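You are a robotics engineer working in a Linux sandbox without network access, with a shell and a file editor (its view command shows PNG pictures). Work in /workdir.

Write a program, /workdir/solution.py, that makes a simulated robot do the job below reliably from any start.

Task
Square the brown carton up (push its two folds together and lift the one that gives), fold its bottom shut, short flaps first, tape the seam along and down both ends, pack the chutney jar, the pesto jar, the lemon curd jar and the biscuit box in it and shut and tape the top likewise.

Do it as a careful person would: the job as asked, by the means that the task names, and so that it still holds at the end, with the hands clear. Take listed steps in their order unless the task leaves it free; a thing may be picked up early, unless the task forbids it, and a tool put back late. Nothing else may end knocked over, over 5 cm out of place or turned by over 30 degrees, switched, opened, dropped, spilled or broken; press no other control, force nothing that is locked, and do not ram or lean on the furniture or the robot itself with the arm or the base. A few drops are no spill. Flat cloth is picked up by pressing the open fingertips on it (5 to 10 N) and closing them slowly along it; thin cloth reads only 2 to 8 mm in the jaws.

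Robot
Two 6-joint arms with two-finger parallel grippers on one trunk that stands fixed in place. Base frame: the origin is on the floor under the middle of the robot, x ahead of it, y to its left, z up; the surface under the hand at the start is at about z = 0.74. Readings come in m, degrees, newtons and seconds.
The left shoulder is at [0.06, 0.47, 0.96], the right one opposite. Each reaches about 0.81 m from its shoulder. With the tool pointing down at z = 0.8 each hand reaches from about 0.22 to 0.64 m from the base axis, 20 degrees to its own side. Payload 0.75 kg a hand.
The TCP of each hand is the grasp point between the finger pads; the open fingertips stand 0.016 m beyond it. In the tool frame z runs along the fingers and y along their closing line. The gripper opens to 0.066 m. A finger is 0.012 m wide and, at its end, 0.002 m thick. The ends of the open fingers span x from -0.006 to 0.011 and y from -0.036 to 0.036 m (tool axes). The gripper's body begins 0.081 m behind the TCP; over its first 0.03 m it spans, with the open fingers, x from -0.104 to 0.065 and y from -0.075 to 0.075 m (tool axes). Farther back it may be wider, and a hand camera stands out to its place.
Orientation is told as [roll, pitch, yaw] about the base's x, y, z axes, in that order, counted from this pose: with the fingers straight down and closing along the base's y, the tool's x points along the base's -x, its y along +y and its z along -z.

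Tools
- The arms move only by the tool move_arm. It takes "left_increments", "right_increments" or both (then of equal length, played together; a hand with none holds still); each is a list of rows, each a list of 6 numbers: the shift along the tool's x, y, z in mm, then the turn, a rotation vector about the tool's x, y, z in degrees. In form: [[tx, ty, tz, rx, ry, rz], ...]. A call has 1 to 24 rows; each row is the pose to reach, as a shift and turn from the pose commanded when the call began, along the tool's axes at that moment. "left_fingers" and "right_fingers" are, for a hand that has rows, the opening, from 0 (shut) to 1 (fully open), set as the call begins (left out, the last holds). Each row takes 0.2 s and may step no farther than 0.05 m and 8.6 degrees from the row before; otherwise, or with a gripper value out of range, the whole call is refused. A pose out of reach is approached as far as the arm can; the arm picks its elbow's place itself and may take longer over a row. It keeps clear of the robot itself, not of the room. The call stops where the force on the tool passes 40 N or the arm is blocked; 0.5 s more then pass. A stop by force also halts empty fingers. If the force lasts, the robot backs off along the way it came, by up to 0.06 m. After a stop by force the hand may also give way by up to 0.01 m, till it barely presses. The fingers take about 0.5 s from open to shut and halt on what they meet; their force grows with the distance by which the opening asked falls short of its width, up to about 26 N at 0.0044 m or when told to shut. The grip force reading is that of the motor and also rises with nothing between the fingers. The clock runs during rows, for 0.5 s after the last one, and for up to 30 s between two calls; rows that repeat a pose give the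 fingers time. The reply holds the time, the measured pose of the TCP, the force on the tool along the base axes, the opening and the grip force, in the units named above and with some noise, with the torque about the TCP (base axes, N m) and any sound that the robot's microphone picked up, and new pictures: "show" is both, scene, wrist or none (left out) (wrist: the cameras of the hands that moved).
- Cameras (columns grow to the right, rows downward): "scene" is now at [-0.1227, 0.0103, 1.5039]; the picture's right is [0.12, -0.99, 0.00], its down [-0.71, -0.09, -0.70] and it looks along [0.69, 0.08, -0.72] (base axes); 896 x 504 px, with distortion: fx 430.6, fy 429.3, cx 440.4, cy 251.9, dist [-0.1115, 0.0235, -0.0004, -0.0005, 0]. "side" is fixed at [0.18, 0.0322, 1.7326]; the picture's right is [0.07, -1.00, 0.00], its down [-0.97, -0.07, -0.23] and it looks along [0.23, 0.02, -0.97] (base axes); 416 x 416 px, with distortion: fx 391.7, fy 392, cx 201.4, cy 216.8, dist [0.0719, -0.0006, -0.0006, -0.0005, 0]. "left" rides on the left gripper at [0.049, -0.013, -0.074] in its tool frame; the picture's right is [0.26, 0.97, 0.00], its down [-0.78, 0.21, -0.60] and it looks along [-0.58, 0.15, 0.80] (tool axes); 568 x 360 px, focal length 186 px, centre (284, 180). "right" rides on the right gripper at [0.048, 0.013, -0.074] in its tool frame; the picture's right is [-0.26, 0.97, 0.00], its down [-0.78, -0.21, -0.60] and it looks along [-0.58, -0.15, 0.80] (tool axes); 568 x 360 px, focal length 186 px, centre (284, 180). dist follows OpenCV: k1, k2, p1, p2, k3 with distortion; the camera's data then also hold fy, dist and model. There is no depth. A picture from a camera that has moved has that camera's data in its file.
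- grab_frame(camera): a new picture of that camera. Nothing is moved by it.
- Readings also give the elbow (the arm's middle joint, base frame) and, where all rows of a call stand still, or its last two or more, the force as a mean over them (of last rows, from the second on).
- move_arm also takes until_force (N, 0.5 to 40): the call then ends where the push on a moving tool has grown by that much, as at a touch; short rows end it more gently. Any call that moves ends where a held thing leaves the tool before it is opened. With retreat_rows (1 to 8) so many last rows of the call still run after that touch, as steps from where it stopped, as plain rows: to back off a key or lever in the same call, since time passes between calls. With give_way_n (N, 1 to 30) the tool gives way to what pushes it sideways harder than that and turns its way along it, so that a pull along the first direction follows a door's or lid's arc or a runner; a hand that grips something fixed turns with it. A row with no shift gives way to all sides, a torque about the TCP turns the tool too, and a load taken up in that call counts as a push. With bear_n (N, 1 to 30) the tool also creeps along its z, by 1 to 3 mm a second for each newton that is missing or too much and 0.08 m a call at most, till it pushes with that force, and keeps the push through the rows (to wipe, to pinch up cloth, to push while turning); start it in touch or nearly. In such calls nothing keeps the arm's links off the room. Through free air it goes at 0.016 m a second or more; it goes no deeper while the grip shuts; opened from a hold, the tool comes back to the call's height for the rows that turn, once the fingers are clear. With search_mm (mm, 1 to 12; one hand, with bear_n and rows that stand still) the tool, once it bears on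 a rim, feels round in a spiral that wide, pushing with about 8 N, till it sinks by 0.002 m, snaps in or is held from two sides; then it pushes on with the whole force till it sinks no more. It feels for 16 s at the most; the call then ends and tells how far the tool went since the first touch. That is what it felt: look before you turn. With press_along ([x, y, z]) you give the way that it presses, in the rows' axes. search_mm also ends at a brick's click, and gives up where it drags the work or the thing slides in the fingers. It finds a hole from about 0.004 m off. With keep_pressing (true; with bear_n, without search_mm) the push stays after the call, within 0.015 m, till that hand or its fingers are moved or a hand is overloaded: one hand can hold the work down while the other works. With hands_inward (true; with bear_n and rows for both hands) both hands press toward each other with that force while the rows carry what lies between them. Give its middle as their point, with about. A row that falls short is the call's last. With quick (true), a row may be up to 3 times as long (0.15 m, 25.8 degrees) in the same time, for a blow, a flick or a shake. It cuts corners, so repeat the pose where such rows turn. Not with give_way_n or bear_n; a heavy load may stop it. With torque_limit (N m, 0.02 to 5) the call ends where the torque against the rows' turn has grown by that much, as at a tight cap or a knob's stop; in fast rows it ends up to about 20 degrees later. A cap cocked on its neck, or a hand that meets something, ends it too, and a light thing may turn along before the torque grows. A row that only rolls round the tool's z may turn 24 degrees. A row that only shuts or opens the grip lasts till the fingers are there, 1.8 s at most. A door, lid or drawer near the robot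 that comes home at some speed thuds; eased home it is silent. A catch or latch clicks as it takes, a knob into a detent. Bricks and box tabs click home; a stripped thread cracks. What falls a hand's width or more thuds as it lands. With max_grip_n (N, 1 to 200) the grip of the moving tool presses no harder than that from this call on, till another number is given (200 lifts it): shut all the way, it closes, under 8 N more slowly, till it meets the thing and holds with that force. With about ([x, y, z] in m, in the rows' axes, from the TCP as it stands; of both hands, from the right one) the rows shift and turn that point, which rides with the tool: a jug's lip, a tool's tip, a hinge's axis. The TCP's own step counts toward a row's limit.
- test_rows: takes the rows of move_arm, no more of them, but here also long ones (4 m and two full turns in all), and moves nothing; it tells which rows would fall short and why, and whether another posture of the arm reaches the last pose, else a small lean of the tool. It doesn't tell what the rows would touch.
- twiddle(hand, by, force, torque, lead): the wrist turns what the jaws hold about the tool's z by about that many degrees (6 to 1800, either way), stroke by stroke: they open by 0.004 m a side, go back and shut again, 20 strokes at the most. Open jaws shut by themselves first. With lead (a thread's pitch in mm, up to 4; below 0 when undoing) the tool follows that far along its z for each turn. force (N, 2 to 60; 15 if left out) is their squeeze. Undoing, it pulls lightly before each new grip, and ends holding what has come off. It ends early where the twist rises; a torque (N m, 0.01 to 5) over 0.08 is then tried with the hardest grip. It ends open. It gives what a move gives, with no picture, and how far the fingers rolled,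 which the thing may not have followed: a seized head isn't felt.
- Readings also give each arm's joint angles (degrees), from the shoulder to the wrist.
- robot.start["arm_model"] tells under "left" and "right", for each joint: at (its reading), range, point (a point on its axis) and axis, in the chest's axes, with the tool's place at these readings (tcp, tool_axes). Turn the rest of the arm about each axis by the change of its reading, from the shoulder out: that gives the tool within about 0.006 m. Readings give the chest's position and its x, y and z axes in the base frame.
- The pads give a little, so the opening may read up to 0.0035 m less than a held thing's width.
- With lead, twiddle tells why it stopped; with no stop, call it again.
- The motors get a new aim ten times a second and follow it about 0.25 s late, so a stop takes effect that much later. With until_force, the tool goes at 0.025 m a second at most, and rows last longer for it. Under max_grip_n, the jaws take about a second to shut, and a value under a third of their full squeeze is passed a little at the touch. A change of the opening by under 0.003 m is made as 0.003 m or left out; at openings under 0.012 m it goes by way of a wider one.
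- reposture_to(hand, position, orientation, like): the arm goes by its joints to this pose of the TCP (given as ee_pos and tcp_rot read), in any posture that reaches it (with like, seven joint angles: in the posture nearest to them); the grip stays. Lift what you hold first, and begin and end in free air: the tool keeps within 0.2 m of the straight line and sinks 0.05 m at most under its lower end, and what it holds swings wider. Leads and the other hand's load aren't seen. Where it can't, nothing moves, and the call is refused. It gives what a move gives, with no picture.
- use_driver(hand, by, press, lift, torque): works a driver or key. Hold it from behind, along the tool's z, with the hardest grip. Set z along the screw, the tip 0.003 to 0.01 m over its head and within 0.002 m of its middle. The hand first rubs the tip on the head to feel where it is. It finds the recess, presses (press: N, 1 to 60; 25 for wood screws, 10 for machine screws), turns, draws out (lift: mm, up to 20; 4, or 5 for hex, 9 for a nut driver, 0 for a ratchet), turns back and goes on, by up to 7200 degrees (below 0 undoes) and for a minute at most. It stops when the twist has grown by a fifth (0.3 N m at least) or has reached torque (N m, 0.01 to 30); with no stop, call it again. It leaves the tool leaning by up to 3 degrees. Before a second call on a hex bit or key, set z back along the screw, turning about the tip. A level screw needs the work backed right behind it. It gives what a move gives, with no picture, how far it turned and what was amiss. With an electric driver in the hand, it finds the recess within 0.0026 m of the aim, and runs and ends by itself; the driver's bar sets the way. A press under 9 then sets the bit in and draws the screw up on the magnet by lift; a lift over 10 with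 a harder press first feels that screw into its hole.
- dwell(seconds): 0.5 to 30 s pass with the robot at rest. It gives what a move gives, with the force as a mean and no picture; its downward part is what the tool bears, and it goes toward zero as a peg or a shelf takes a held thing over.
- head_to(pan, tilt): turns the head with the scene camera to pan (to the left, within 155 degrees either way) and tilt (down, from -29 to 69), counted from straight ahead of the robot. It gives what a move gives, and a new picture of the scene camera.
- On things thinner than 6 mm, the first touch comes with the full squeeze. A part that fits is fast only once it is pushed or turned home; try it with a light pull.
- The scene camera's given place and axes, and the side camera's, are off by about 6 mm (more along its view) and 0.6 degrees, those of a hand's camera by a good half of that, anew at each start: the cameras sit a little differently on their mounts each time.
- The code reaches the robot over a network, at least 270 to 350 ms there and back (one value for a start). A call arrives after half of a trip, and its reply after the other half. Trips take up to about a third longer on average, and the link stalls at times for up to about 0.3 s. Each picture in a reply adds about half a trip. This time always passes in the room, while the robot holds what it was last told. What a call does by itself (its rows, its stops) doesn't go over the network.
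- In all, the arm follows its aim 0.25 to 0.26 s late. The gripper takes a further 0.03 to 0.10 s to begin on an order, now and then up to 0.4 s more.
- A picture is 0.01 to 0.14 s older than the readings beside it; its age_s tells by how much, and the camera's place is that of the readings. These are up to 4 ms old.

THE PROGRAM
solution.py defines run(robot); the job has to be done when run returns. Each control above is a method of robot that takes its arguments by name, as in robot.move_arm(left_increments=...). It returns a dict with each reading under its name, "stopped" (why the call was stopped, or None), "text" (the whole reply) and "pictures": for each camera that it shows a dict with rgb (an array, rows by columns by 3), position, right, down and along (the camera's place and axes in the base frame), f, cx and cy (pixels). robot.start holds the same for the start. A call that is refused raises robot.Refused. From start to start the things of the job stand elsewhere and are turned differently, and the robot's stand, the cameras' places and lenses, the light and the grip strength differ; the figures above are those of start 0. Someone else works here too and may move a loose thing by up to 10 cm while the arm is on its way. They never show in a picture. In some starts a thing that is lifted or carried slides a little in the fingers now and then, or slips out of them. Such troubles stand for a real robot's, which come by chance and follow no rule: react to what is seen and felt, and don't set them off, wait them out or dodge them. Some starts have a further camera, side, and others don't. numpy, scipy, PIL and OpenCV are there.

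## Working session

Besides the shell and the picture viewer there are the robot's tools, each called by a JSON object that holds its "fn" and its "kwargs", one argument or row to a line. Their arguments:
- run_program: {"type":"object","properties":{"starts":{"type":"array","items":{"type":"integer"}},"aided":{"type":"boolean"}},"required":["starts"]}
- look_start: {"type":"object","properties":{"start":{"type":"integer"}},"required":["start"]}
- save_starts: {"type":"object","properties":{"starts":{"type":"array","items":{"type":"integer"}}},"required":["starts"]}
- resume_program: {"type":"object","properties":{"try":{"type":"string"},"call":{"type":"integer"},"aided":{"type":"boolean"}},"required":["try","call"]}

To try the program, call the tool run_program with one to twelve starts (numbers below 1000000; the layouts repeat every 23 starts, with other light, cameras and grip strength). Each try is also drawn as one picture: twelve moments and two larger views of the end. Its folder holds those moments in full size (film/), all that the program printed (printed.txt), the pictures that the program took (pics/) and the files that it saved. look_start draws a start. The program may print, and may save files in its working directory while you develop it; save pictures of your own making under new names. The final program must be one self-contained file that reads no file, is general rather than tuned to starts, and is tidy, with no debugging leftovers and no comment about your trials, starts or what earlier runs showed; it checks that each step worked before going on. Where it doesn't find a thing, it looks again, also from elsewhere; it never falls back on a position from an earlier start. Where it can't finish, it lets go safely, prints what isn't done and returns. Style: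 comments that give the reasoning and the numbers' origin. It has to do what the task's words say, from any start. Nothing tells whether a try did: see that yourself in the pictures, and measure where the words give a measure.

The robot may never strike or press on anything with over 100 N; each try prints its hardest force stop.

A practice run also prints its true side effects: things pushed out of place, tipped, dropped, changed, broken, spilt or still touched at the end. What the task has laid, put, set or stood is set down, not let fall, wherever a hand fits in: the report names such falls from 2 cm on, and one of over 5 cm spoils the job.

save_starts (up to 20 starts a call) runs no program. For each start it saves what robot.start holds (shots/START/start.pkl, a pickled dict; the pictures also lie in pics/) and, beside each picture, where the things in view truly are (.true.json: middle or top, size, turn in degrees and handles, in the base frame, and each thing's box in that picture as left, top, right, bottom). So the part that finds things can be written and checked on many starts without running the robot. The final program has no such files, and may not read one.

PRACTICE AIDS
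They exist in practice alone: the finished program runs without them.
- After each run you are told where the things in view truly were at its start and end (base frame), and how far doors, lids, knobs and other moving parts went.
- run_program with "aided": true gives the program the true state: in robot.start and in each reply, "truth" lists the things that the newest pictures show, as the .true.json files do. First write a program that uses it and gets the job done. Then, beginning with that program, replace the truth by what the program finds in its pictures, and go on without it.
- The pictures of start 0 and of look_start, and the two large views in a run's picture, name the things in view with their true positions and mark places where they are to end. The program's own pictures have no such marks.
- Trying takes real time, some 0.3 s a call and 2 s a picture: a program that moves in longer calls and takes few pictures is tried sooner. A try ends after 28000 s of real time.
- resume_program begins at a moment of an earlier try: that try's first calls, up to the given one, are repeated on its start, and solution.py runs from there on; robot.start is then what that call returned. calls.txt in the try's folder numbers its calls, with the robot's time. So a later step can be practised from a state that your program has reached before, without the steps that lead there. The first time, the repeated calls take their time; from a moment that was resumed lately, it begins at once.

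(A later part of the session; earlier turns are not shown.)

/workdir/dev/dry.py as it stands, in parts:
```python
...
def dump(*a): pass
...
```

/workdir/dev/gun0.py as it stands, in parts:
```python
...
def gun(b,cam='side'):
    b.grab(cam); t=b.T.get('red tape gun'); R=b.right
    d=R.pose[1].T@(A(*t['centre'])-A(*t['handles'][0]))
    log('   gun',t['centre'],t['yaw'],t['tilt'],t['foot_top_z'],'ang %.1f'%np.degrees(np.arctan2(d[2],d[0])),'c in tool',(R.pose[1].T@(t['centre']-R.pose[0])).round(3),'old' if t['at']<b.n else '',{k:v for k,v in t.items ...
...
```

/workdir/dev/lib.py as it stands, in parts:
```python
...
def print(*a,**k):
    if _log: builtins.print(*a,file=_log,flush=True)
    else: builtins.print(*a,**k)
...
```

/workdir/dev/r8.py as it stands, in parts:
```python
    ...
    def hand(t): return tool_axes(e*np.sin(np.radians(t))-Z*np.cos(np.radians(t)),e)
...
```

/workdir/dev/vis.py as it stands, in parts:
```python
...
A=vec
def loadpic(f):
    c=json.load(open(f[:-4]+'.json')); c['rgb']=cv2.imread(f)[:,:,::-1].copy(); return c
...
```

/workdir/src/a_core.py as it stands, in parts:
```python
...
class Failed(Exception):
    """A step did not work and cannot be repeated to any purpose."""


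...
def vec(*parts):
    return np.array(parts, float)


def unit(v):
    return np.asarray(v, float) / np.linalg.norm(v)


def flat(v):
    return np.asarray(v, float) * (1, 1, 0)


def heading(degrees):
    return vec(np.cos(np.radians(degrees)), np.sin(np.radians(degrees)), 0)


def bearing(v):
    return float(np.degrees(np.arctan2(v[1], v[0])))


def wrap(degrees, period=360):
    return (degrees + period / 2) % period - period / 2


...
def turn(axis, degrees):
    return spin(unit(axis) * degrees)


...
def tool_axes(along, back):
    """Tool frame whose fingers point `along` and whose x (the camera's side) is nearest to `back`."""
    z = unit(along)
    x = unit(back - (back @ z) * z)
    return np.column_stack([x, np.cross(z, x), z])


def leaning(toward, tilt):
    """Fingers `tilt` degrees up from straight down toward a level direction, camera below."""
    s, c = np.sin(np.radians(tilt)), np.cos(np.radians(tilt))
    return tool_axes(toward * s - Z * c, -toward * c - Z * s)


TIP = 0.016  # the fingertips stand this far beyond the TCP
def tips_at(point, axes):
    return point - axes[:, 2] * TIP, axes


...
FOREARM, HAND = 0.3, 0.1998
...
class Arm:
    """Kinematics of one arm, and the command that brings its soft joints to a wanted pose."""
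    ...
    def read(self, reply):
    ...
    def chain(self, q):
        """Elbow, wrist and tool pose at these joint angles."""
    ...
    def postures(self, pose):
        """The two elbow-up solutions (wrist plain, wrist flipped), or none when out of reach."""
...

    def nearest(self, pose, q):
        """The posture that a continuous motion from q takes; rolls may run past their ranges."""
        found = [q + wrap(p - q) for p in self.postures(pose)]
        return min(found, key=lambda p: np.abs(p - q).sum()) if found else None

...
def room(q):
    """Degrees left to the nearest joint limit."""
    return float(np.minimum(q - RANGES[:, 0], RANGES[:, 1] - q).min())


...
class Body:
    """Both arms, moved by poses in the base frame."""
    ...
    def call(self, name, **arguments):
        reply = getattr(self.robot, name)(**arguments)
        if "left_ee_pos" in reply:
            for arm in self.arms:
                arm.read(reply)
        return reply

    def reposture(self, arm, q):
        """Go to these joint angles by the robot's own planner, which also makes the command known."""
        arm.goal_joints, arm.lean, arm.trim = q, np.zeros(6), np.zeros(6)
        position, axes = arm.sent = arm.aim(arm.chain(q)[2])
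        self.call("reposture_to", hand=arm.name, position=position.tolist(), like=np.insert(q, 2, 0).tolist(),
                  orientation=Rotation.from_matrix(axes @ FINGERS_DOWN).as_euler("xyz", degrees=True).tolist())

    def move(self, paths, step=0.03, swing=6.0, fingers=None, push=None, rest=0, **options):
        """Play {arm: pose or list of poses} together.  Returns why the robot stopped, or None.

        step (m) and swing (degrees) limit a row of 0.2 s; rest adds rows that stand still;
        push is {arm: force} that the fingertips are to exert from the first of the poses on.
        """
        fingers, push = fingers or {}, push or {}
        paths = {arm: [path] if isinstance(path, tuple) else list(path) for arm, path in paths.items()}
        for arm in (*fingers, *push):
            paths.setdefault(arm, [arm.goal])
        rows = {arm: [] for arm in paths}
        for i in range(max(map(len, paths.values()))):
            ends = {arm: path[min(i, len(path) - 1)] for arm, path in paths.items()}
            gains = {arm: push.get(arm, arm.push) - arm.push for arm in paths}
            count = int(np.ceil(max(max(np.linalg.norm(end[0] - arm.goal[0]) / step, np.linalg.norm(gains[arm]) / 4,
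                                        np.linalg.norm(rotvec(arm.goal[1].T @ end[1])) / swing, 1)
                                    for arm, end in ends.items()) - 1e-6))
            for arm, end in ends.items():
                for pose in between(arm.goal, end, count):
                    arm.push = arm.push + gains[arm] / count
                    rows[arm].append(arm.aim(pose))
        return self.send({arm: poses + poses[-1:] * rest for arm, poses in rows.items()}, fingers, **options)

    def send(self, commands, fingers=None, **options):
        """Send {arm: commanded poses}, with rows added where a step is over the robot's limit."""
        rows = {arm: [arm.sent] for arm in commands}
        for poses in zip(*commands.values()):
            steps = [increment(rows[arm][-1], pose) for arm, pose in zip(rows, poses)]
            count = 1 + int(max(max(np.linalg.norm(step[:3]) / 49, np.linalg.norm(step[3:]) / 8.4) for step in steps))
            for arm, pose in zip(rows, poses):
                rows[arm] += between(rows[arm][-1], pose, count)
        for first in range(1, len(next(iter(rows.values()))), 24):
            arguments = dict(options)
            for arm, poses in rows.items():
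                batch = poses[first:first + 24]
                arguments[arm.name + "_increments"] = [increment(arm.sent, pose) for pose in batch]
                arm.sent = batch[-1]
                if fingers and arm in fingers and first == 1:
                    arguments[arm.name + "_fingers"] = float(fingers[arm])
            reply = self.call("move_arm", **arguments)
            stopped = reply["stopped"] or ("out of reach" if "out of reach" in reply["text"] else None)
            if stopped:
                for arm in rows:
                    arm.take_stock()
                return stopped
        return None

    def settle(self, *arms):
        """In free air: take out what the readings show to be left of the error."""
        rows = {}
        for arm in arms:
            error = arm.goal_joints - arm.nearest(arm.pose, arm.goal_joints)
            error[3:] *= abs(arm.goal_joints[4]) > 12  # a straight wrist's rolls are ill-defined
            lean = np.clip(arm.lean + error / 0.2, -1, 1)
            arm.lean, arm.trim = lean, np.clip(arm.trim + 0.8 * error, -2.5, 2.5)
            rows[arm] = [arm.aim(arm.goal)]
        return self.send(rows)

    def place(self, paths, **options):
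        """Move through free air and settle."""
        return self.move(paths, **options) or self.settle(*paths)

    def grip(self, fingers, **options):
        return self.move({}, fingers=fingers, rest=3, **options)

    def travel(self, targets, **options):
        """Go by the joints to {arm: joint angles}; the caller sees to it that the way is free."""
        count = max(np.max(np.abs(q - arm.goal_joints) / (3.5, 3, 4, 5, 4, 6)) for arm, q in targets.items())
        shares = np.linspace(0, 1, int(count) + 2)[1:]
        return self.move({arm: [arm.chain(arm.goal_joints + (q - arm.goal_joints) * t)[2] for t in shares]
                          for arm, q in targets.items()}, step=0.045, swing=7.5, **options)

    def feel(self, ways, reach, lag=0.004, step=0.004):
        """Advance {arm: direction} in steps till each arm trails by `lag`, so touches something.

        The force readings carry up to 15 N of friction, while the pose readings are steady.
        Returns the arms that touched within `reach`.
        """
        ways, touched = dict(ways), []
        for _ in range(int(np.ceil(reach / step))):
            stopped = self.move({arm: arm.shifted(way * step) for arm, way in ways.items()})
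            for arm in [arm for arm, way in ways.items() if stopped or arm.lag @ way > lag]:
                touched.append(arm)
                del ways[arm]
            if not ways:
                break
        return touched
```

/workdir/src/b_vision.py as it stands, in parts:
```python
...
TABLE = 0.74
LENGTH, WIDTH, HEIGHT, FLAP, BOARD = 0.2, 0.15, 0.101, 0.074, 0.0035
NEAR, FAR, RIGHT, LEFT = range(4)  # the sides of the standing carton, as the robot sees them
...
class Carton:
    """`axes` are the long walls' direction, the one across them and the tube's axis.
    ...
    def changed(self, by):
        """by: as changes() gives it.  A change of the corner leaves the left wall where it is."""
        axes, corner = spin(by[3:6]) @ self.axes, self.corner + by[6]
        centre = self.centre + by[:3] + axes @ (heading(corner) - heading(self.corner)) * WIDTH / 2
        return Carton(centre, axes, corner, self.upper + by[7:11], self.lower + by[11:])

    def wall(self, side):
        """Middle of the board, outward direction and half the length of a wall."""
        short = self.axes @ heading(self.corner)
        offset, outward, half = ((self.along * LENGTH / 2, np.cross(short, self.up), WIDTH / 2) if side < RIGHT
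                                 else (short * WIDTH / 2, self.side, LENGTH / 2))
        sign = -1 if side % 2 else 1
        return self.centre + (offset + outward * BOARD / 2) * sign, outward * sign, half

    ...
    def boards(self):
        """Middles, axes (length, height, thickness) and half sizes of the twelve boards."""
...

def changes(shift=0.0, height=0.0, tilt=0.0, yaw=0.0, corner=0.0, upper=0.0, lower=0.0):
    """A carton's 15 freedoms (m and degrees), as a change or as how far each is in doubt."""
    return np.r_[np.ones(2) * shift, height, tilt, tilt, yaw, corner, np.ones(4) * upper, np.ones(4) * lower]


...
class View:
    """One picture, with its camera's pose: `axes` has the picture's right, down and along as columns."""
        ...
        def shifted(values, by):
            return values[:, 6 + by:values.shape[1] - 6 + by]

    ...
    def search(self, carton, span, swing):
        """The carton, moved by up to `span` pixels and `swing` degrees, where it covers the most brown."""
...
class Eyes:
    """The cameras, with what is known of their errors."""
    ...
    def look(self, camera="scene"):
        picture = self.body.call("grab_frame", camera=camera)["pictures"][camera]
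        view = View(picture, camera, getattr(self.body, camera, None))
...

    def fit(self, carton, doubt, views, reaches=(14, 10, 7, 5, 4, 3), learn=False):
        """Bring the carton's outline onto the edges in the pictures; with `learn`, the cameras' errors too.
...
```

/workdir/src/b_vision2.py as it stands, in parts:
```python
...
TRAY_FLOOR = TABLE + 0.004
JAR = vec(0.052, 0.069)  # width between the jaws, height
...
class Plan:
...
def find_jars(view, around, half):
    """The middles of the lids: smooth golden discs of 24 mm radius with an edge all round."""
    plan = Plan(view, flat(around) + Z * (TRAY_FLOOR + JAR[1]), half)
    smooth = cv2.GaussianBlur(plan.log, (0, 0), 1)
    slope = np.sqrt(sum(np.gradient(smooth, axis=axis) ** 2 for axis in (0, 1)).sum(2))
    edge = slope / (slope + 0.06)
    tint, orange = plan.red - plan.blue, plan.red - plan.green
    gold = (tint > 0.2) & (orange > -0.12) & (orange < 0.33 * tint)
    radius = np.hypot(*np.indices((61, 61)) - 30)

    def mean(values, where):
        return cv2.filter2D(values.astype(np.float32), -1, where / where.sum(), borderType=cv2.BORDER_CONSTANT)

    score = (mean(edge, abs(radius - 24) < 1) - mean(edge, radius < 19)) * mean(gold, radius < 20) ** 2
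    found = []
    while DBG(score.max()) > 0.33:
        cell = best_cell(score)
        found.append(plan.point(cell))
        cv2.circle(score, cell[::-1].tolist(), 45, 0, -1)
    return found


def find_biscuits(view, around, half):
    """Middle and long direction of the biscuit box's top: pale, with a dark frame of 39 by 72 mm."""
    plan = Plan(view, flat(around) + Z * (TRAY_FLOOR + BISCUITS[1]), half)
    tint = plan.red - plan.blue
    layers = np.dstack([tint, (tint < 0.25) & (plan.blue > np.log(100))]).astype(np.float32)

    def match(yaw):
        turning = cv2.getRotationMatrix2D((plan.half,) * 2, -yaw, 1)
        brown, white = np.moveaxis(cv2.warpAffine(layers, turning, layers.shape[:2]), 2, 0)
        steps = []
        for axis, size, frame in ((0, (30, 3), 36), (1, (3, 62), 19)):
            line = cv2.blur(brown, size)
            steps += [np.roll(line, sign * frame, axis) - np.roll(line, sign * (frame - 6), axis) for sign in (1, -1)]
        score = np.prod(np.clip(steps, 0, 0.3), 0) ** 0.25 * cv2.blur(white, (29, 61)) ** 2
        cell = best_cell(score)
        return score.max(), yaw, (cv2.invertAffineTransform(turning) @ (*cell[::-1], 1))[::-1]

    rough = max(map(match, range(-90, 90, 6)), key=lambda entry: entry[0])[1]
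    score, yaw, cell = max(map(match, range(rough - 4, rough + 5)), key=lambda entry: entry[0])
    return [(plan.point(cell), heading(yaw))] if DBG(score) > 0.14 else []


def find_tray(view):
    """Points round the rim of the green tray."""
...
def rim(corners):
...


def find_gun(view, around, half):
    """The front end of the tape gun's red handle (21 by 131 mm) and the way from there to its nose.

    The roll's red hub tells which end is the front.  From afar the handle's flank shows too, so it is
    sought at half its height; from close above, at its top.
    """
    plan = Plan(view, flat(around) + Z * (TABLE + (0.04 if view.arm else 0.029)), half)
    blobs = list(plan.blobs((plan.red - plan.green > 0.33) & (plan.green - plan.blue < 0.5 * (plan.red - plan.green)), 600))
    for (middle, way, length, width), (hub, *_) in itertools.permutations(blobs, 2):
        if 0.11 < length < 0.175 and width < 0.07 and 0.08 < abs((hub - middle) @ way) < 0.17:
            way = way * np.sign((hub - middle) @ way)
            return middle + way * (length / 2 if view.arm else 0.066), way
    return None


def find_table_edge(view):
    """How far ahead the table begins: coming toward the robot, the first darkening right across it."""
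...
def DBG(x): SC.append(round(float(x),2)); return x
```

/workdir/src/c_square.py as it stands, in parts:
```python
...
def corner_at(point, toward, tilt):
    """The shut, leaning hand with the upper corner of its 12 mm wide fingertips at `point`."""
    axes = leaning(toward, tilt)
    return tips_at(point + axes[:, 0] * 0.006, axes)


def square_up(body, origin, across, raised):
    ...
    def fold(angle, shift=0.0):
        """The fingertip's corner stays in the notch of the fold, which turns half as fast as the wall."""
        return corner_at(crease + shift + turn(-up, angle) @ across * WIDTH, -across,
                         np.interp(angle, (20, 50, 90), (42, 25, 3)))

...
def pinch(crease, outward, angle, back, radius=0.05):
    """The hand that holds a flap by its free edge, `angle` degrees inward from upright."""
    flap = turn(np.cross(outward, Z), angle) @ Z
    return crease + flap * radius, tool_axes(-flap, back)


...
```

```bash
cd /workdir
python3 - <<'E'
p='src/b_vision2.py'; s=open(p).read()
s=s.replace("DBG(score.max())","score.max()").replace("DBG(score) > 0.14","score > 0.17"); s=s[:s.index("SC=[]")]
open(p,'w').write(s)
p='src/a_core.py'; s=open(p).read()
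s=s.replace('''    """A step did not work and cannot be repeated to any purpose."""
''','''    """A step did not work."""


class Stopped(Failed):
    """The robot ended a move early: by force, blocked, or because a held thing left the hand."""
''')
s=s.replace('''        """Play {arm: pose or list of poses} together.  Returns why the robot stopped, or None.
''','''        """Play {arm: pose or list of poses} together.
''')
s=s.replace("        return self.send({arm: poses + poses[-1:] * rest","        self.send({arm: poses + poses[-1:] * rest")
s=s.replace('''                return stopped
        return None
''','''                raise Stopped(stopped)
''')
s=s.replace("        return self.send(rows)\n","        self.send(rows)\n").replace("        return self.move(paths, **options) or self.settle(*paths)","        self.move(paths, **options)\n        self.settle(*paths)").replace("        return self.move({}, fingers","        self.move({}, fingers")
s=s.replace('''        return self.move({arm: [arm.chain(arm.goal_joints + (q - arm.goal_joints) * t)[2] for t in shares]
                          for arm''','''        self.move({arm: [arm.chain(arm.goal_joints + (q - arm.goal_joints) * t)[2] for t in shares]
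                   for arm''')
s=s.replace('''        """Go by the joints to {arm: joint angles}; the caller sees to it that the way is free."""
''','''        """Go by the joints to {arm: joint angles or pose}; the caller sees to it that the way is free."""
        targets = {arm: arm.posture(aim) if isinstance(aim, tuple) else aim for arm, aim in targets.items()}
''')
s=s.replace('''    def nearest(self''','''    def posture(self, pose):
        """The posture with the plain wrist, which all steps use."""
        found = self.postures(pose)
        if not found or room(found[0] - self.offsets) < 0:
            raise Failed(f"the {self.name} arm cannot reach {np.round(pose[0], 3)}")
        return found[0]

    def within_reach(self, pose, span=0.592):
        """The pose, leaning about its fingertips toward the shoulder as far as the arm's length asks."""
        tips = pose[0] + pose[1][:, 2] * TIP
        for lean in range(50):
            axes = turn(np.cross(tips - self.shoulder, Z), lean) @ pose[1]
            if np.linalg.norm(tips - axes[:, 2] * (HAND + TIP) - self.shoulder) <= span:
                break
        return tips_at(tips, axes)

    def nearest(self''')
s=s.replace('''            stopped = self.move({arm: arm.shifted(way * step) for arm, way in ways.items()})
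            for arm in [arm for arm, way in ways.items() if stopped or arm.lag @ way > lag]:''','''            self.move({arm: arm.shifted(way * step) for arm, way in ways.items()})
            for arm in [arm for arm, way in ways.items() if arm.lag @ way > lag]:''')
open(p,'w').write(s)
p='src/b_vision.py'; s=open(p).read()
s=s.replace('''    def wall(self, side):''','''    def but(self, **parts):
        return Carton(**{name: getattr(self, name) for name in ("centre", "axes", "corner", "upper", "lower")} | parts)

    def carried(self, start, end):
        """The carton after the hand that holds it has gone from the pose `start` to the pose `end`."""
        change = end[1] @ start[1].T
        return self.but(centre=end[0] + change @ (self.centre - start[0]), axes=change @ self.axes)

    @property
    def mouth(self):
        """The middle between the upper short flaps' creases."""
        return self.centre + self.up * (HEIGHT / 2 - BOARD)

    def wall(self, side):''')
s=s.replace('''def changes(''','''def lying(origin, across, corner=2.0):
    """The carton on its left wall, whose middle is over `origin`; at 2 degrees it is flat, as it comes."""
    axes = np.column_stack([across, Z, np.cross(across, Z)])
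    return Carton(flat(origin) + Z * (TABLE + BOARD) + axes @ heading(corner) * WIDTH / 2, axes, corner)


def standing(place, along, shut=False):
    """The square carton on the edges of its lower flaps, or on its shut bottom."""
    height = TABLE + HEIGHT / 2 + (BOARD / 2 if shut else FLAP + 0.001)
    return Carton(flat(place) + Z * height, np.column_stack([along, np.cross(Z, along), Z]), lower=90.0 * shut)


def changes(''')
open(p,'w').write(s)
E
git -C /workdir status >/dev/null 2>&1; mv src/c_square.py src/d_flaps.py old/
cat > src/c_room.py <<'E'


# ----------------------------------------------------------------------------
# What must not be touched, and the state of the job.
# ----------------------------------------------------------------------------
PARKED = vec(40, -9, 96, 0, 93, 5)  # either arm's joints with the hand high on its own side
ASIDE = vec(0, -9, 96, 0, 93, 0)  # the same, out of the scene camera's way


def block(x, y, z):
    return np.array(list(itertools.product(*(np.linspace(a, b, int((b - a) / 0.025) + 2) for a, b in (x, y, z)))))


# The gripper in the tool's frame: rail, depth camera, hand camera, wrist, and the open fingers' backs.
GRIPPER = np.vstack([block((-0.023, 0.023), (-0.075, 0.075), (-0.111, -0.081)),
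                     block((-0.104, -0.04), (-0.022, 0.022), (-0.13, -0.085)),
                     block((0.037, 0.065), (-0.026, 0.026), (-0.088, -0.06)),
                     block((-0.035, 0.035), (-0.035, 0.035), (-0.24, -0.111))])
FINGERS = np.array([(x * width, y * back, z) for z, width, back in ((0.014, 0.006, 0.036), (-0.01, 0.011, 0.047),
                                                                    (-0.03, 0.015, 0.056), (-0.055, 0.02, 0.065))
                    for x in (-1, 1) for y in (-1, 1)])


def posts(points, radius, top):
    """Obstacles are upright cylinders: x, y, radius and height of the top."""
    return np.array([(*point[:2], radius, top) for point in points]).reshape(-1, 4)


def gun_posts(front, nose):
    """The lying tape gun, from its handle's front end: handle, roll, and the arm that bears the roller."""
    left = np.cross(Z, nose)
    return np.vstack([posts(np.linspace(front, front - nose * 0.125, 7), 0.015, TABLE + 0.045),
                      posts([front + nose * 0.058 + left * 0.03], 0.053, TABLE + 0.06),
                      posts(np.linspace(front, front + nose * 0.155 - left * 0.03, 7), 0.02, TABLE + 0.06)])


def distance(points, obstacles):
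    """From the nearest of the points to the nearest obstacle."""
    beside = np.linalg.norm(points[:, None, :2] - obstacles[:, :2], axis=2) - obstacles[:, 2]
    return np.maximum(beside, points[:, 2:] - obstacles[:, 3]).min(initial=1)


def leeway(arm, pose, obstacles, carton=None):
    """How far (m) the hand at this pose is from trouble; below 0 it is in it.

    A degree to a joint's limit or to a nearly straight wrist counts as 3 mm.  The robot's own platform ends
    at x = 0.2 and z = 0.82, and the robot refuses to bring a wrist within 0.12 m of its shoulder's axis.
    """
    found = arm.postures(pose)
    if not found:
        return -1.0
    wrist = pose[0] - pose[1][:, 2] * HAND - arm.shoulder
    points = pose[0] + np.vstack([GRIPPER, FINGERS]) @ pose[1].T
    margins = [room(found[0]) * 0.003, (found[0][4] - 15) * 0.003, 0.612 - np.linalg.norm(wrist), np.hypot(*wrist[:2]) - 0.12,
               np.maximum(points[:, 0] - 0.2, points[:, 2] - 0.82).min(), distance(points, obstacles)]
    if carton:
        middles, axes, halves = carton.boards()
        margins.append((abs(np.einsum("bij,nbj->nbi", axes, points[:, None] - middles)) - halves).max(2).min())
    return min(margins)


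class Job:
    """The robot, and what it has seen."""

    def __init__(self, robot):
        self.body = Body(robot)
        self.eyes = Eyes(self.body)
        self.carton = self.edge = self.tray = self.gun = None

    def views(self, arm, spot):
        """Pictures to seek a thing in: the scene camera's, then a hand's from above round `spot`."""
        yield self.eyes.look()
        for swing in (0, -25, 25):
            out = turn(Z, swing) @ unit(flat(spot - arm.shoulder))
            self.body.travel({arm: arm.within_reach(tips_at(flat(spot) - out * 0.14 + Z * 0.97, leaning(out, 5)))},
                             fingers={arm: 1})
            yield self.eyes.look(arm.name)

    def seek(self, name, finder, arm, spot):
        for view in self.views(arm, spot):
            found = finder(view)
            if found is not None:
                return found
        raise Failed(f"the {name} is nowhere to be seen")

    def survey(self):
        """Look over the table with the arms aside.  The head then stays, so that its camera can be calibrated."""
        body = self.body
        for arm in body.arms:
            body.reposture(arm, ASIDE)
        body.call("head_to", pan=-5, tilt=52)
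        self.edge = find_table_edge(self.eyes.look())
        self.tray = self.seek("tray", find_tray, body.left, vec(0.5, 0.2, 0))
        self.seek_gun()

    def seek_gun(self):
        right = self.body.right
        ahead = flat(right.shoulder) + X * 0.42
        self.gun = self.seek("tape gun", lambda view: find_gun(view, ahead, 0.35), right, ahead)

    def obstacles(self):
        """The tray, the row of things down its middle, and the tape gun."""
        middle = self.tray.mean(0)
        way = np.linalg.svd(self.tray - middle)[2][0]
        return np.vstack([posts(self.tray, 0.002, TABLE + 0.013), gun_posts(*self.gun),
                          posts(np.linspace(middle - way * 0.14, middle + way * 0.14, 12), 0.03, TRAY_FLOOR + JAR[1])])

    def locate(self, doubt, *hands, guess=None):
        """Find the carton near where it should be; failing that, farther off and with all cameras."""
        guess = guess or self.carton
        views = [self.eyes.look(camera) for camera in ("scene", *(arm.name for arm in hands))]
        carton, shares = self.eyes.fit(guess, doubt, views)
        if shares[0] < 0.75:
            views += [self.eyes.look(arm.name) for arm in self.body.arms if arm not in hands]
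            other, others = self.eyes.fit(views[0].search(guess, 110, 50), doubt, views, (20, 14, 10, 7, 5, 4, 3))
            if others[0] > shares[0]:
                carton, shares = other, others
        if shares[0] < 0.5:
            raise Failed("the carton does not look as it should")
        self.carton = carton
        return carton

    def free_place(self, overhang, x, y, gap):
        """The place for the standing carton nearest to (x, y) that keeps `gap` from the tray and has its
        middle `overhang` behind the table's edge.  Where it must be farther ahead, it is farther left too, or
        the left hand would not reach it.
        """
        ahead = max(x, self.edge + overhang)
        corners = np.array([ALONG * i * 0.104 + np.cross(Z, ALONG) * j * 0.079 for i, j in ((1, 1), (1, -1), (-1, -1), (-1, 1))])
        place = vec(ahead, y + ahead - x, TABLE)
        while distance(rim(place + corners), self.obstacles()) < gap and place[1] > -0.14:
            place -= Y * 0.005
        return place


ALONG = heading(160)  # the seam's direction at which both hands reach all four flaps, and the gun the seam

# Postures that look at the flat carton and between them move every joint widely: of some hundred such
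# postures, the seven that leave the least doubt in the fingertips' place (0.8 mm).
VIEWPOINTS = {
    "left": ((43, 35, 85, 78, 55, -55), (43, 48, 42, 31, 88, -96), (81, 37, 70, -63, 69, -135), (79, 29, 96, -74, 55, -92),
             (77, 41, 60, -40, 76, 23), (76, 45, 44, -21, 86, 88), (32, 53, 51, 73, 81, 111)),
    "right": ((6, 34, 70, 53, 98, 117), (72, 47, 47, -28, 105, 54), (79, 19, 110, -68, 81, 14), (84, 34, 86, -56, 89, -108),
              (79, 37, 75, -54, 102, -144), (21, 36, 55, 28, 92, -160), (18, 22, 100, 55, 65, -20))}


def calibrate(job):
    """Use the flat carton as a target to find the joints' offsets and how the three cameras are mounted.

    As read, the fingertips are up to 15 mm and 6 degrees off; afterwards they agree with the pictures to 1 or 2 mm.
    """
    body, eyes = job.body, job.eyes
    for _ in range(3):
        job.locate(FLAT)
        views = [eyes.look()]
        for arm in body.arms:
            for q in VIEWPOINTS[arm.name]:
                body.travel({arm: vec(*q)}, fingers={arm: 1}, rest=2)
                views.append(eyes.look(arm.name))
            body.travel({arm: PARKED})
        views.append(eyes.look())
        before = dict(eyes.errors)
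        carton, shares = eyes.fit(lying(job.carton.wall(LEFT)[0], job.carton.along), changes(0.02, 0.0005, 0.1, 3), views,
                                  (36, 30, 20, 12, 8, 5, 4, 3, 3), learn=True)
        if min(shares[0], shares[-1]) > 0.7 and np.median(shares) > 0.7:
            job.carton = carton
            for arm in body.arms:
                arm.offsets = eyes.errors[arm.name][6:]
                body.reposture(arm, ASIDE)
            return
        eyes.errors = before  # the carton was moved meanwhile
    raise Failed("the cameras do not agree about the carton")


FLAT = changes(0.02, 0.003, 0.3, 5)
E
cat > src/d_square.py <<'E'


# ----------------------------------------------------------------------------
# Squaring the carton.  It comes flat with its bottom flaps toward the robot.  `origin` is on the table under
# the middle of its lower long wall, and `across` runs from its left fold to its right one.
# ----------------------------------------------------------------------------
def flat_frame(carton):
    return flat(carton.wall(LEFT)[0]) + Z * TABLE, unit(flat(carton.along))


def footprint(origin, across, spare=0.0):
    up = np.cross(Z, across) * (HEIGHT / 2 + FLAP)
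    start, end = origin - across * LENGTH / 2, origin + across * (LENGTH / 2 + WIDTH + spare)
    return rim(np.array([start - up, start + up, end + up, end - up]))


def corner_at(point, toward, tilt):
    """The shut, leaning hand with the upper corner of its 12 mm wide fingertips at `point`."""
    axes = leaning(toward, tilt)
    return tips_at(point + axes[:, 0] * 0.006, axes)


def beside_folds(body, origin, across, gap, height):
    """The push only buckles the carton where it acts on the creases themselves, 3.5 and 9 mm above the table.

    A fingertip that stands on the table meets them with its upper corner when it leans by 15 and by 42 degrees.
    """
    return {body.left: corner_at(origin - across * (LENGTH / 2 + gap) + Z * (height + 0.003), across, 15),
            body.right: corner_at(origin + across * (LENGTH / 2 + WIDTH + gap) + Z * (height + 0.008), -across, 42)}


def roof_grasp(carton, back, lift, dip):
    """The right hand at the lying tube's upper bottom flap, its fingers `dip` degrees below level."""
    across = unit(flat(carton.along))
    up = np.cross(Z, across)
    point = carton.crease(RIGHT)[0] + across * 0.02 - up * (0.05 + back) + Z * lift
    return point, tool_axes(turn(across, -dip) @ up, across)


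def squaring_place(job):
    """Where, between tray and tape gun, the hands have the most room for squaring the carton."""
    body, obstacles = job.body, job.obstacles()

    def merit(x, y, yaw):
        origin, across = vec(x, y, TABLE), heading(yaw)
        outline = footprint(origin, across)
        tube = lying(origin + across * 0.02 + np.cross(Z, across) * 0.02, across, 28)
        least = min(distance(outline, obstacles), 0.64 - outline[:, 0].max(), x - across[0] * 0.12 - job.edge, 0.03)
        for arm, pose in (*beside_folds(body, origin, across, 0.018, 0).items(), (body.right, roof_grasp(tube, 0, 0, 24))):
            least = least if least < -0.02 else min(least, leeway(arm, pose, obstacles))
        return least - 0.05 * np.hypot(x - 0.39, y + 0.1) - 0.0001 * abs(yaw + 70)

    x, y, yaw = max(itertools.product(np.arange(0.35, 0.47, 0.015), np.arange(-0.2, 0.04, 0.015), range(-105, -49, 5)),
                    key=lambda place: merit(*place))
    return vec(x, y, TABLE), heading(yaw)


def drag_flat(job, goal):
    """Slide the flat carton under the fingertips: under both hands, once the right one has brought it near."""
    body, obstacles = job.body, job.obstacles()
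    left, right = body.arms

    def pads(hands, origin, across, height=0.0):
        # Fingertips only grip within 15 degrees of upright.
        spots = {left: -0.05, right: 0.19} if left in hands else {right: 0.075}
        points = {arm: origin + across * spot + Z * height for arm, spot in spots.items()}
        return {arm: tips_at(point, leaning(unit(flat(point - arm.shoulder)), 10)) for arm, point in points.items()}

    def route(start, bulge, late):
        """Poses about the carton's middle, with a bulge in the way and the turn made early or late."""
        ends = [origin + across * WIDTH / 2 for origin, across in (start, goal)]
        for share in np.linspace(0, 1, 9):
            across = heading(bearing(start[1]) + wrap(bearing(goal[1]) - bearing(start[1])) * share ** late)
            yield ends[0] + (ends[1] - ends[0]) * share + bulge * np.sin(share * np.pi) - across * WIDTH / 2, across

    def merit(way):
        outlines = [footprint(*pose) for pose in way]
        farthest = max(0.64, outlines[0][:, 0].max())
        return sum(min(distance(outline, obstacles), farthest - outline[:, 0].max() + 0.01, 0.02) for outline in outlines)

    for _ in range(10):
        start = flat_frame(job.locate(FLAT))
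        if np.linalg.norm(footprint(*start) - footprint(*goal), axis=1).max() < 0.014:
            return
        way = max((list(route(start, vec(x, y, 0), late)) for x in (0, -0.03) for y in (0, 0.03, -0.03) for late in (1, 0.4, 2.5)),
                  key=merit)
        hands = body.arms
        if any(leeway(arm, pose, obstacles) < 0.008 for frame in way for arm, pose in pads(hands, *frame, 0.02).items()):
            hands = (right,)
            shift = flat(goal[0] - start[0] + (goal[1] - start[1]) * WIDTH / 2)
            way = [start, (start[0] + unit(shift) * min(np.linalg.norm(shift), 0.06), way[2][1])]
        body.travel({arm: arm.within_reach(pose) for arm, pose in pads(hands, *start, 0.11).items()},
                    fingers=dict.fromkeys(hands, 1))
        body.place(pads(hands, *start, 0.035))
        if np.linalg.norm(flat_frame(job.locate(FLAT))[0] - start[0]) < 0.015:  # still where it was
            body.move(pads(hands, *start, 0.026))
            body.feel(dict.fromkeys(hands, -Z), 0.04, lag=0.003, step=0.003)
            heights = {arm: arm.goal[0][2] - pose[0][2] for arm, pose in pads(hands, *start).items()}
            body.move({arm: [pads(hands, *frame, heights[arm])[arm] for frame in way[1:]] for arm in hands}, step=0.012, swing=3)
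            body.move({arm: (arm.pose[0] + Z * 0.01, arm.goal[1]) for arm in hands})
            job.carton = lying(*way[-1])
        body.move({arm: arm.within_reach(arm.shifted(Z * 0.1)) for arm in hands})
        body.travel(dict.fromkeys(hands, PARKED))
    raise Failed("the flat carton does not follow the hands")


def pop_open(job, raised):
    """Push the two folds together and lift the right one till the tube pops open.  Tells whether it did.

    `raised` sets the right fingertip higher on its fold.
    """
    body = job.body
    left, right = body.arms
    origin, across = flat_frame(job.carton)
    up = np.cross(Z, across)
    body.travel({arm: arm.within_reach(pose) for arm, pose in beside_folds(body, origin, across, 0.014, 0.12).items()},
                fingers={left: 0, right: 0})
    body.place(beside_folds(body, origin, across, 0.014, 0.03))
    if np.linalg.norm(flat_frame(job.locate(FLAT))[0] - origin) > 0.006:
        return False
    body.place(beside_folds(body, origin, across, 0.014, 0.01))
    body.feel({left: -Z, right: -Z}, 0.03, lag=0.003, step=0.003)
    body.move({left: (flat(left.goal[0]) + Z * (left.pose[0][2] - 0.004), left.goal[1]),
               right: (flat(right.goal[0]) + Z * (right.pose[0][2] + raised), right.goal[1])})
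    if not body.feel({right: -across}, 0.07, lag=0.014, step=0.007):
        return False
    right.goal = right.pose[0], right.goal[1]
    crease = right.tips - right.goal[1][:, 0] * 0.006 - turn(-up, 2) @ across * WIDTH

    def fold(angle, shift=0.0):
        """The fingertip's corner stays in the notch of the fold, which turns half as fast as the wall."""
        return corner_at(crease + shift + turn(-up, angle) @ across * WIDTH, -across,
                         np.interp(angle, (20, 50, 90), (42, 25, 3)))

    def squeeze(angle, force):
        return {right: -unit(across * LENGTH + turn(-up, angle) @ across * WIDTH) * force}

    # It buckles at 15 to 20 N.  At 44 degrees the fold of a carton that is still flat lies 23 mm outside the arc.
    for angle, force in ((2, 6), (6, 12), (10, 18), (14, 21), (21, 12), (32, 7), (44, 6)):
        body.move({right: fold(angle)}, push=squeeze(angle, force), step=0.01, rest=1)
        if abs(right.lag @ across) > 0.012:
            body.move({right: fold(2, across * 0.012)}, push={right: 0 * Z}, step=0.01)
            return False

    # The creases spring back by 50 degrees, so the tube is opened to 80 to stay open at 30.  The rising
    # left wall would meet the left hand's camera: that hand leans away, a little sideways to keep its
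    # wrist bent, and the tube is handed to the right meanwhile so that it does not lean over the tray.
    stop = left.tips + Z * 0.003
    for angle, aside, ahead, lean in ((46, 0.01, 0, 15), (50, 0.04, 0, 22), (62, 0.06, 0, 33), (78, 0.07, 0, 40),
                                      (62, 0.06, 0.01, 33), (48, 0.04, 0.02, 22), (32, 0.02, 0.02, 15)):
        shift = across * aside + up * ahead
        axes = tool_axes(across * np.tan(np.radians(lean)) - up * (lean - 15) / 90 - Z, -across)
        body.move({right: fold(angle, shift), left: tips_at(stop + shift, axes)},
                  push=squeeze(angle, 6), step=0.012, swing=4)
    body.move({right: right.goal}, push={right: 0 * Z})
    job.carton = lying(crease + shift - across * LENGTH / 2, across, 28)
    return True


def open_tube(job):
    """From the flat carton to a tube that lies open by about 30 degrees."""
    body = job.body
    left, right = body.arms
    for raised in (0, 0.001, -0.002, 0.002, 0, -0.003):
        drag_flat(job, squaring_place(job))
        popped = pop_open(job, raised)
        across = flat_frame(job.carton)[1]
        body.move({right: [right.shifted(across * 0.015), right.shifted(across * 0.015 + Z * 0.1)],
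                   left: [left.shifted(Z * 0.03 - across * 0.015), left.within_reach(left.shifted(Z * 0.15 - across * 0.03))]})
        body.travel({left: PARKED})
        if job.locate(LYING).corner > 15:
            return
        if popped:
            job.carton = lying(*flat_frame(job.carton))
        body.travel({right: PARKED})
    raise Failed("the carton does not pop open")


LYING = changes(0.02, 0.001, 0.5, 6, corner=12, upper=2, lower=2)
HANGING = changes(0.012, 0.005, 3, 3, corner=12, upper=3, lower=2)
STANDING = changes(0.015, 0.001, 0.5, 6, corner=8, upper=12, lower=2)


def holds_card(arm):
    """A 3.5 mm board reads 2 to 4 mm in the jaws."""
    return 0.0013 < arm.gap < 0.007


def pinch(crease, outward, angle, back):
    """The hand that holds a flap by its free edge, `angle` degrees inward from upright."""
    flap = turn(np.cross(outward, Z), angle) @ Z
    return crease + flap * 0.05, tool_axes(-flap, back)


def long_flaps(body, place, yaw, corner, spreads=(0, 0)):
    """Both hands' poses on the long flaps of a tube that hangs 2 cm above `place`.

    They hold toward opposite corners, so that bringing them together squares the tube.
    """
    centre, along = place + Z * (FLAP + HEIGHT + 0.02), heading(yaw)
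    side, half = np.cross(Z, along), heading(yaw + corner) * WIDTH / 2
    return {body.left: pinch(centre - half - along * 0.04, -side, -spreads[0], along),
            body.right: pinch(centre + half + along * 0.02, side, -spreads[1], along)}


def lift_tube(job, place):
    """Take the lying tube by its upper bottom flap and let it hang bottom up."""
    body, right = job.body, job.body.right
    for _ in range(3):
        # There is no room behind the flap for a straight way in: the lower finger swings under its edge.
        body.move({right: roof_grasp(job.carton, 0.03, 0.11, 75)}, fingers={right: 0.65})
        tube = job.locate(LYING)
        body.place({right: roof_grasp(tube, 0.035, 0.03, 50)}, step=0.02, swing=4)
        body.place({right: [roof_grasp(tube, 0.02, 0.004, 40), roof_grasp(tube, 0, 0, 24)]}, step=0.012, swing=4)
        body.grip({right: 0})
        if holds_card(right):
            break
        body.grip({right: 0.65})
        body.move({right: [roof_grasp(tube, 0.02, 0.004, 40), roof_grasp(tube, 0.035, 0.03, 50)]}, step=0.012, swing=4)
    else:
        raise Failed("the right hand does not get hold of the tube's flap")
    # Turning about the level long edge keeps the tube's weight from shearing it.
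    hung = long_flaps(body, place + vec(-0.035, -0.05, 0), -112, tube.corner)[right]
    body.place({right: [roof_grasp(tube, -0.01, 0.07, 32), roof_grasp(tube, -0.02, 0.15, 55),
                        roof_grasp(tube, -0.02, 0.18, 90), hung]}, step=0.015, swing=4)
    job.locate(HANGING, guess=tube.carried(roof_grasp(tube, 0, 0, 0), right.pose))


def bend_square(job, place):
    """The left hand takes the other long flap, both bend the hanging tube square, and the right sets it down."""
    body = job.body
    left, right = body.arms
    for _ in range(3):
        along = unit(flat(job.carton.along))
        point, axes = pinch(job.carton.crease(LEFT)[0] - along * 0.04, np.cross(along, Z), 0, along)
        body.travel({left: left.within_reach((point + Z * 0.06 + Y * 0.02, axes))}, fingers={left: 0.65})
        body.place({left: left.within_reach((point + Z * 0.045, axes))})
        body.move({left: left.within_reach((point, axes), 0.6)}, step=0.015)
        body.grip({left: 0})
        if holds_card(left):
            break
        body.grip({left: 0.65})
        body.move({left: left.within_reach(left.shifted(Z * 0.06))})
        job.locate(HANGING, left)
    else:
        raise Failed("the left hand does not get hold of the tube's flap")
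    # The creases spring back by about 47 degrees: bent to their limit of 135 they leave the tube square.
    # A crease is stiff till it has once been bent by 20 degrees.  The left flap is loosened here, for a
    # push to fold it later; the right one stays stiff, for the short flaps to square the tube against.
    for x, y, yaw, corner, spreads in (
            (-0.025, -0.03, -135, 60, (5, 5)), (-0.015, 0, -155, 90, (20, 5)), (-0.015, 0.01, -170, 115, (40, 5)),
            (-0.015, 0.01, -175, 148, (52, 5)), (-0.015, 0.01, -175, 122, (30, 5)), (-0.025, 0.02, -172, 104, (-8, 6))):
        body.move({arm: arm.within_reach(pose, 0.6) for arm, pose in long_flaps(body, place + vec(x, y, 0), yaw, corner, spreads).items()},
                  step=0.01, swing=4)
    body.grip({left: 0.7})
    body.move({left: left.within_reach(left.shifted(Z * 0.05 + Y * 0.03))})
    body.travel({left: PARKED})


def set_down(job, place):
    """The right hand, which holds the right long flap, stands the tube on `place`."""
    body, right = job.body, job.body.right
    over = long_flaps(body, place, bearing(ALONG), 90)[right]
    body.place({right: over}, step=0.01, swing=4)
    tube = job.locate(HANGING, guess=standing(place, ALONG).changed(changes(height=0.02)))
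    body.move({right: right.shifted(flat(place - tube.centre) - Z * 0.008)}, step=0.01)
    body.feel({right: -Z}, 0.025, lag=0.002, step=0.003)
    body.grip({right: 0.7})
    body.move({right: right.within_reach(right.shifted(Z * 0.06))})
    job.locate(STANDING, guess=standing(place, ALONG).but(corner=tube.corner))


def square_up(job):
    """Make a square tube of the flat carton and stand it bottom up."""
    job.survey()
    job.seek("carton", lambda view: sight_flat(job, view), job.body.right, vec(0.45, -0.15, 0))
    drag_flat(job, squaring_place(job))
    calibrate(job)
    job.survey()
    open_tube(job)
    place = job.free_place(0.08, 0.355, -0.07, 0.03)
    bending = vec(0.345, min(place[1], -0.07), TABLE)
    lift_tube(job, bending)
    bend_square(job, bending)
    set_down(job, place)


def sight_flat(job, view):
    """Seek the flat carton all over the table."""
    carton, shares = job.eyes.fit(view.search(lying(vec(0.46, -0.08, 0), -Y), 120, 60), FLAT, [view])
    job.carton = carton if shares[0] > 0.6 else None
    return job.carton
E
cat > dev/an23.py <<'E'
exec(open('/workdir/dev/vis.py').read())
class J(Job):
    def __init__(s): pass
class B: left,right=arms=Arm('left'),Arm('right')
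np.set_printoptions(precision=3); ims=[]; out={}
for s in range(23):
    v=View(loadpic(glob.glob(f'shots/{s}/pics/*_scene.png')[0]),'scene'); j=J(); j.body=B; j.eyes=Eyes(None)
    j.edge=find_table_edge(v); j.tray=find_tray(v); j.gun=find_gun(v,A(.48,-.47,0),.35); sight_flat(j,v); t=time.time(); o,u=squaring_place(j); ob=j.obstacles(); out[s]=(j.edge,j.tray,j.gun,flat_frame(j.carton),(o,u))
    tube=lying(o+u*.02+np.cross(Z,u)*.02,u,28)
    print(s,o[:2],round(bearing(u)),'foot %.3f'%distance(footprint(o,u),ob),np.array([leeway(a,p,ob) for a,p in (*beside_folds(B,o,u,.018,0).items(),(B.right,roof_grasp(tube,0,0,24)))]),j.free_place(.08,.355,-.07,.03)[:2],j.free_place(.06,.34,-.055,.015)[:2],'%.1f'%(time.time()-t))
pickle.dump(out,open('v/layouts.pkl','wb'))
E
python3 dev/an23.py
```

```text
0 [ 0.425 -0.035] -75 foot 0.068 [0.029 0.031 0.033] [ 0.355 -0.07 ] [ 0.34  -0.055] 4.9
1 [ 0.38 -0.08] -55 foot 0.025 [0.02  0.015 0.014] [ 0.355 -0.07 ] [ 0.34  -0.055] 4.3
2 [ 0.35  -0.065] -65 foot 0.028 [0.01  0.011 0.018] [ 0.355 -0.07 ] [ 0.34  -0.055] 4.3
3 [ 0.38  -0.155] -60 foot 0.037 [0.028 0.035 0.034] [ 0.355 -0.07 ] [ 0.34  -0.055] 3.2
4 [ 0.395 -0.065] -65 foot 0.046 [0.017 0.015 0.029] [ 0.355 -0.07 ] [ 0.34  -0.055] 4.5
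5 [ 0.38 -0.08] -55 foot 0.012 [0.02  0.016 0.014] [ 0.355 -0.07 ] [ 0.34  -0.055] 3.6
6 [ 0.38 -0.08] -70 foot 0.038 [0.029 0.023 0.024] [ 0.386 -0.039] [ 0.366 -0.029] 4.2
7 [ 0.38  -0.095] -55 foot 0.016 [0.02  0.01  0.025] [ 0.376 -0.049] [ 0.356 -0.039] 4.1
8 [ 0.38 -0.08] -55 foot 0.047 [0.02  0.014 0.014] [ 0.355 -0.07 ] [ 0.34  -0.055] 4.2
9 [ 0.38 -0.11] -55 foot 0.018 [0.016 0.022 0.036] [ 0.358 -0.077] [ 0.34  -0.055] 3.6
10 [ 0.38 -0.17] -60 foot 0.045 [0.028 0.038 0.034] [ 0.366 -0.099] [ 0.346 -0.079] 3.3
11 [ 0.38  -0.155] -55 foot 0.019 [0.02  0.016 0.044] [ 0.355 -0.095] [ 0.34  -0.065] 2.7
12 [ 0.395 -0.08 ] -70 foot 0.084 [0.034 0.028 0.026] [ 0.355 -0.07 ] [ 0.34  -0.055] 4.5
13 [ 0.38  -0.095] -55 foot 0.046 [0.017 0.017 0.025] [ 0.355 -0.07 ] [ 0.34  -0.055] 3.9
14 [ 0.38 -0.08] -55 foot 0.015 [0.02  0.016 0.014] [ 0.355 -0.07 ] [ 0.34  -0.055] 3.8
15 [ 0.38 -0.08] -55 foot 0.024 [0.02  0.012 0.014] [ 0.373 -0.052] [ 0.353 -0.042] 3.8
16 [ 0.38 -0.05] -60 foot 0.002 [0.011 0.003 0.01 ] [ 0.377 -0.048] [ 0.357 -0.038] 3.3
17 [ 0.365 -0.05 ] -60 foot 0.013 [0.014 0.023 0.017] [ 0.355 -0.07 ] [ 0.34  -0.055] 3.9
18 [ 0.425 -0.11 ] -75 foot 0.036 [0.037 0.036 0.033] [ 0.383 -0.042] [ 0.363 -0.032] 4.0
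19 [ 0.365 -0.065] -70 foot 0.015 [0.02  0.015 0.017] [ 0.355 -0.07 ] [ 0.34  -0.055] 3.7
20 [ 0.35 -0.08] -65 foot 0.037 [0.01  0.009 0.018] [ 0.355 -0.07 ] [ 0.34  -0.055] 3.9
21 [ 0.455 -0.065] -100 foot 0.011 [0.012 0.009 0.012] [ 0.355 -0.07 ] [ 0.34  -0.055] 3.5
22 [ 0.365 -0.08 ] -50 foot 0.005 [0.008 0.001 0.041] [ 0.355 -0.07 ] [ 0.34  -0.055] 3.3
```

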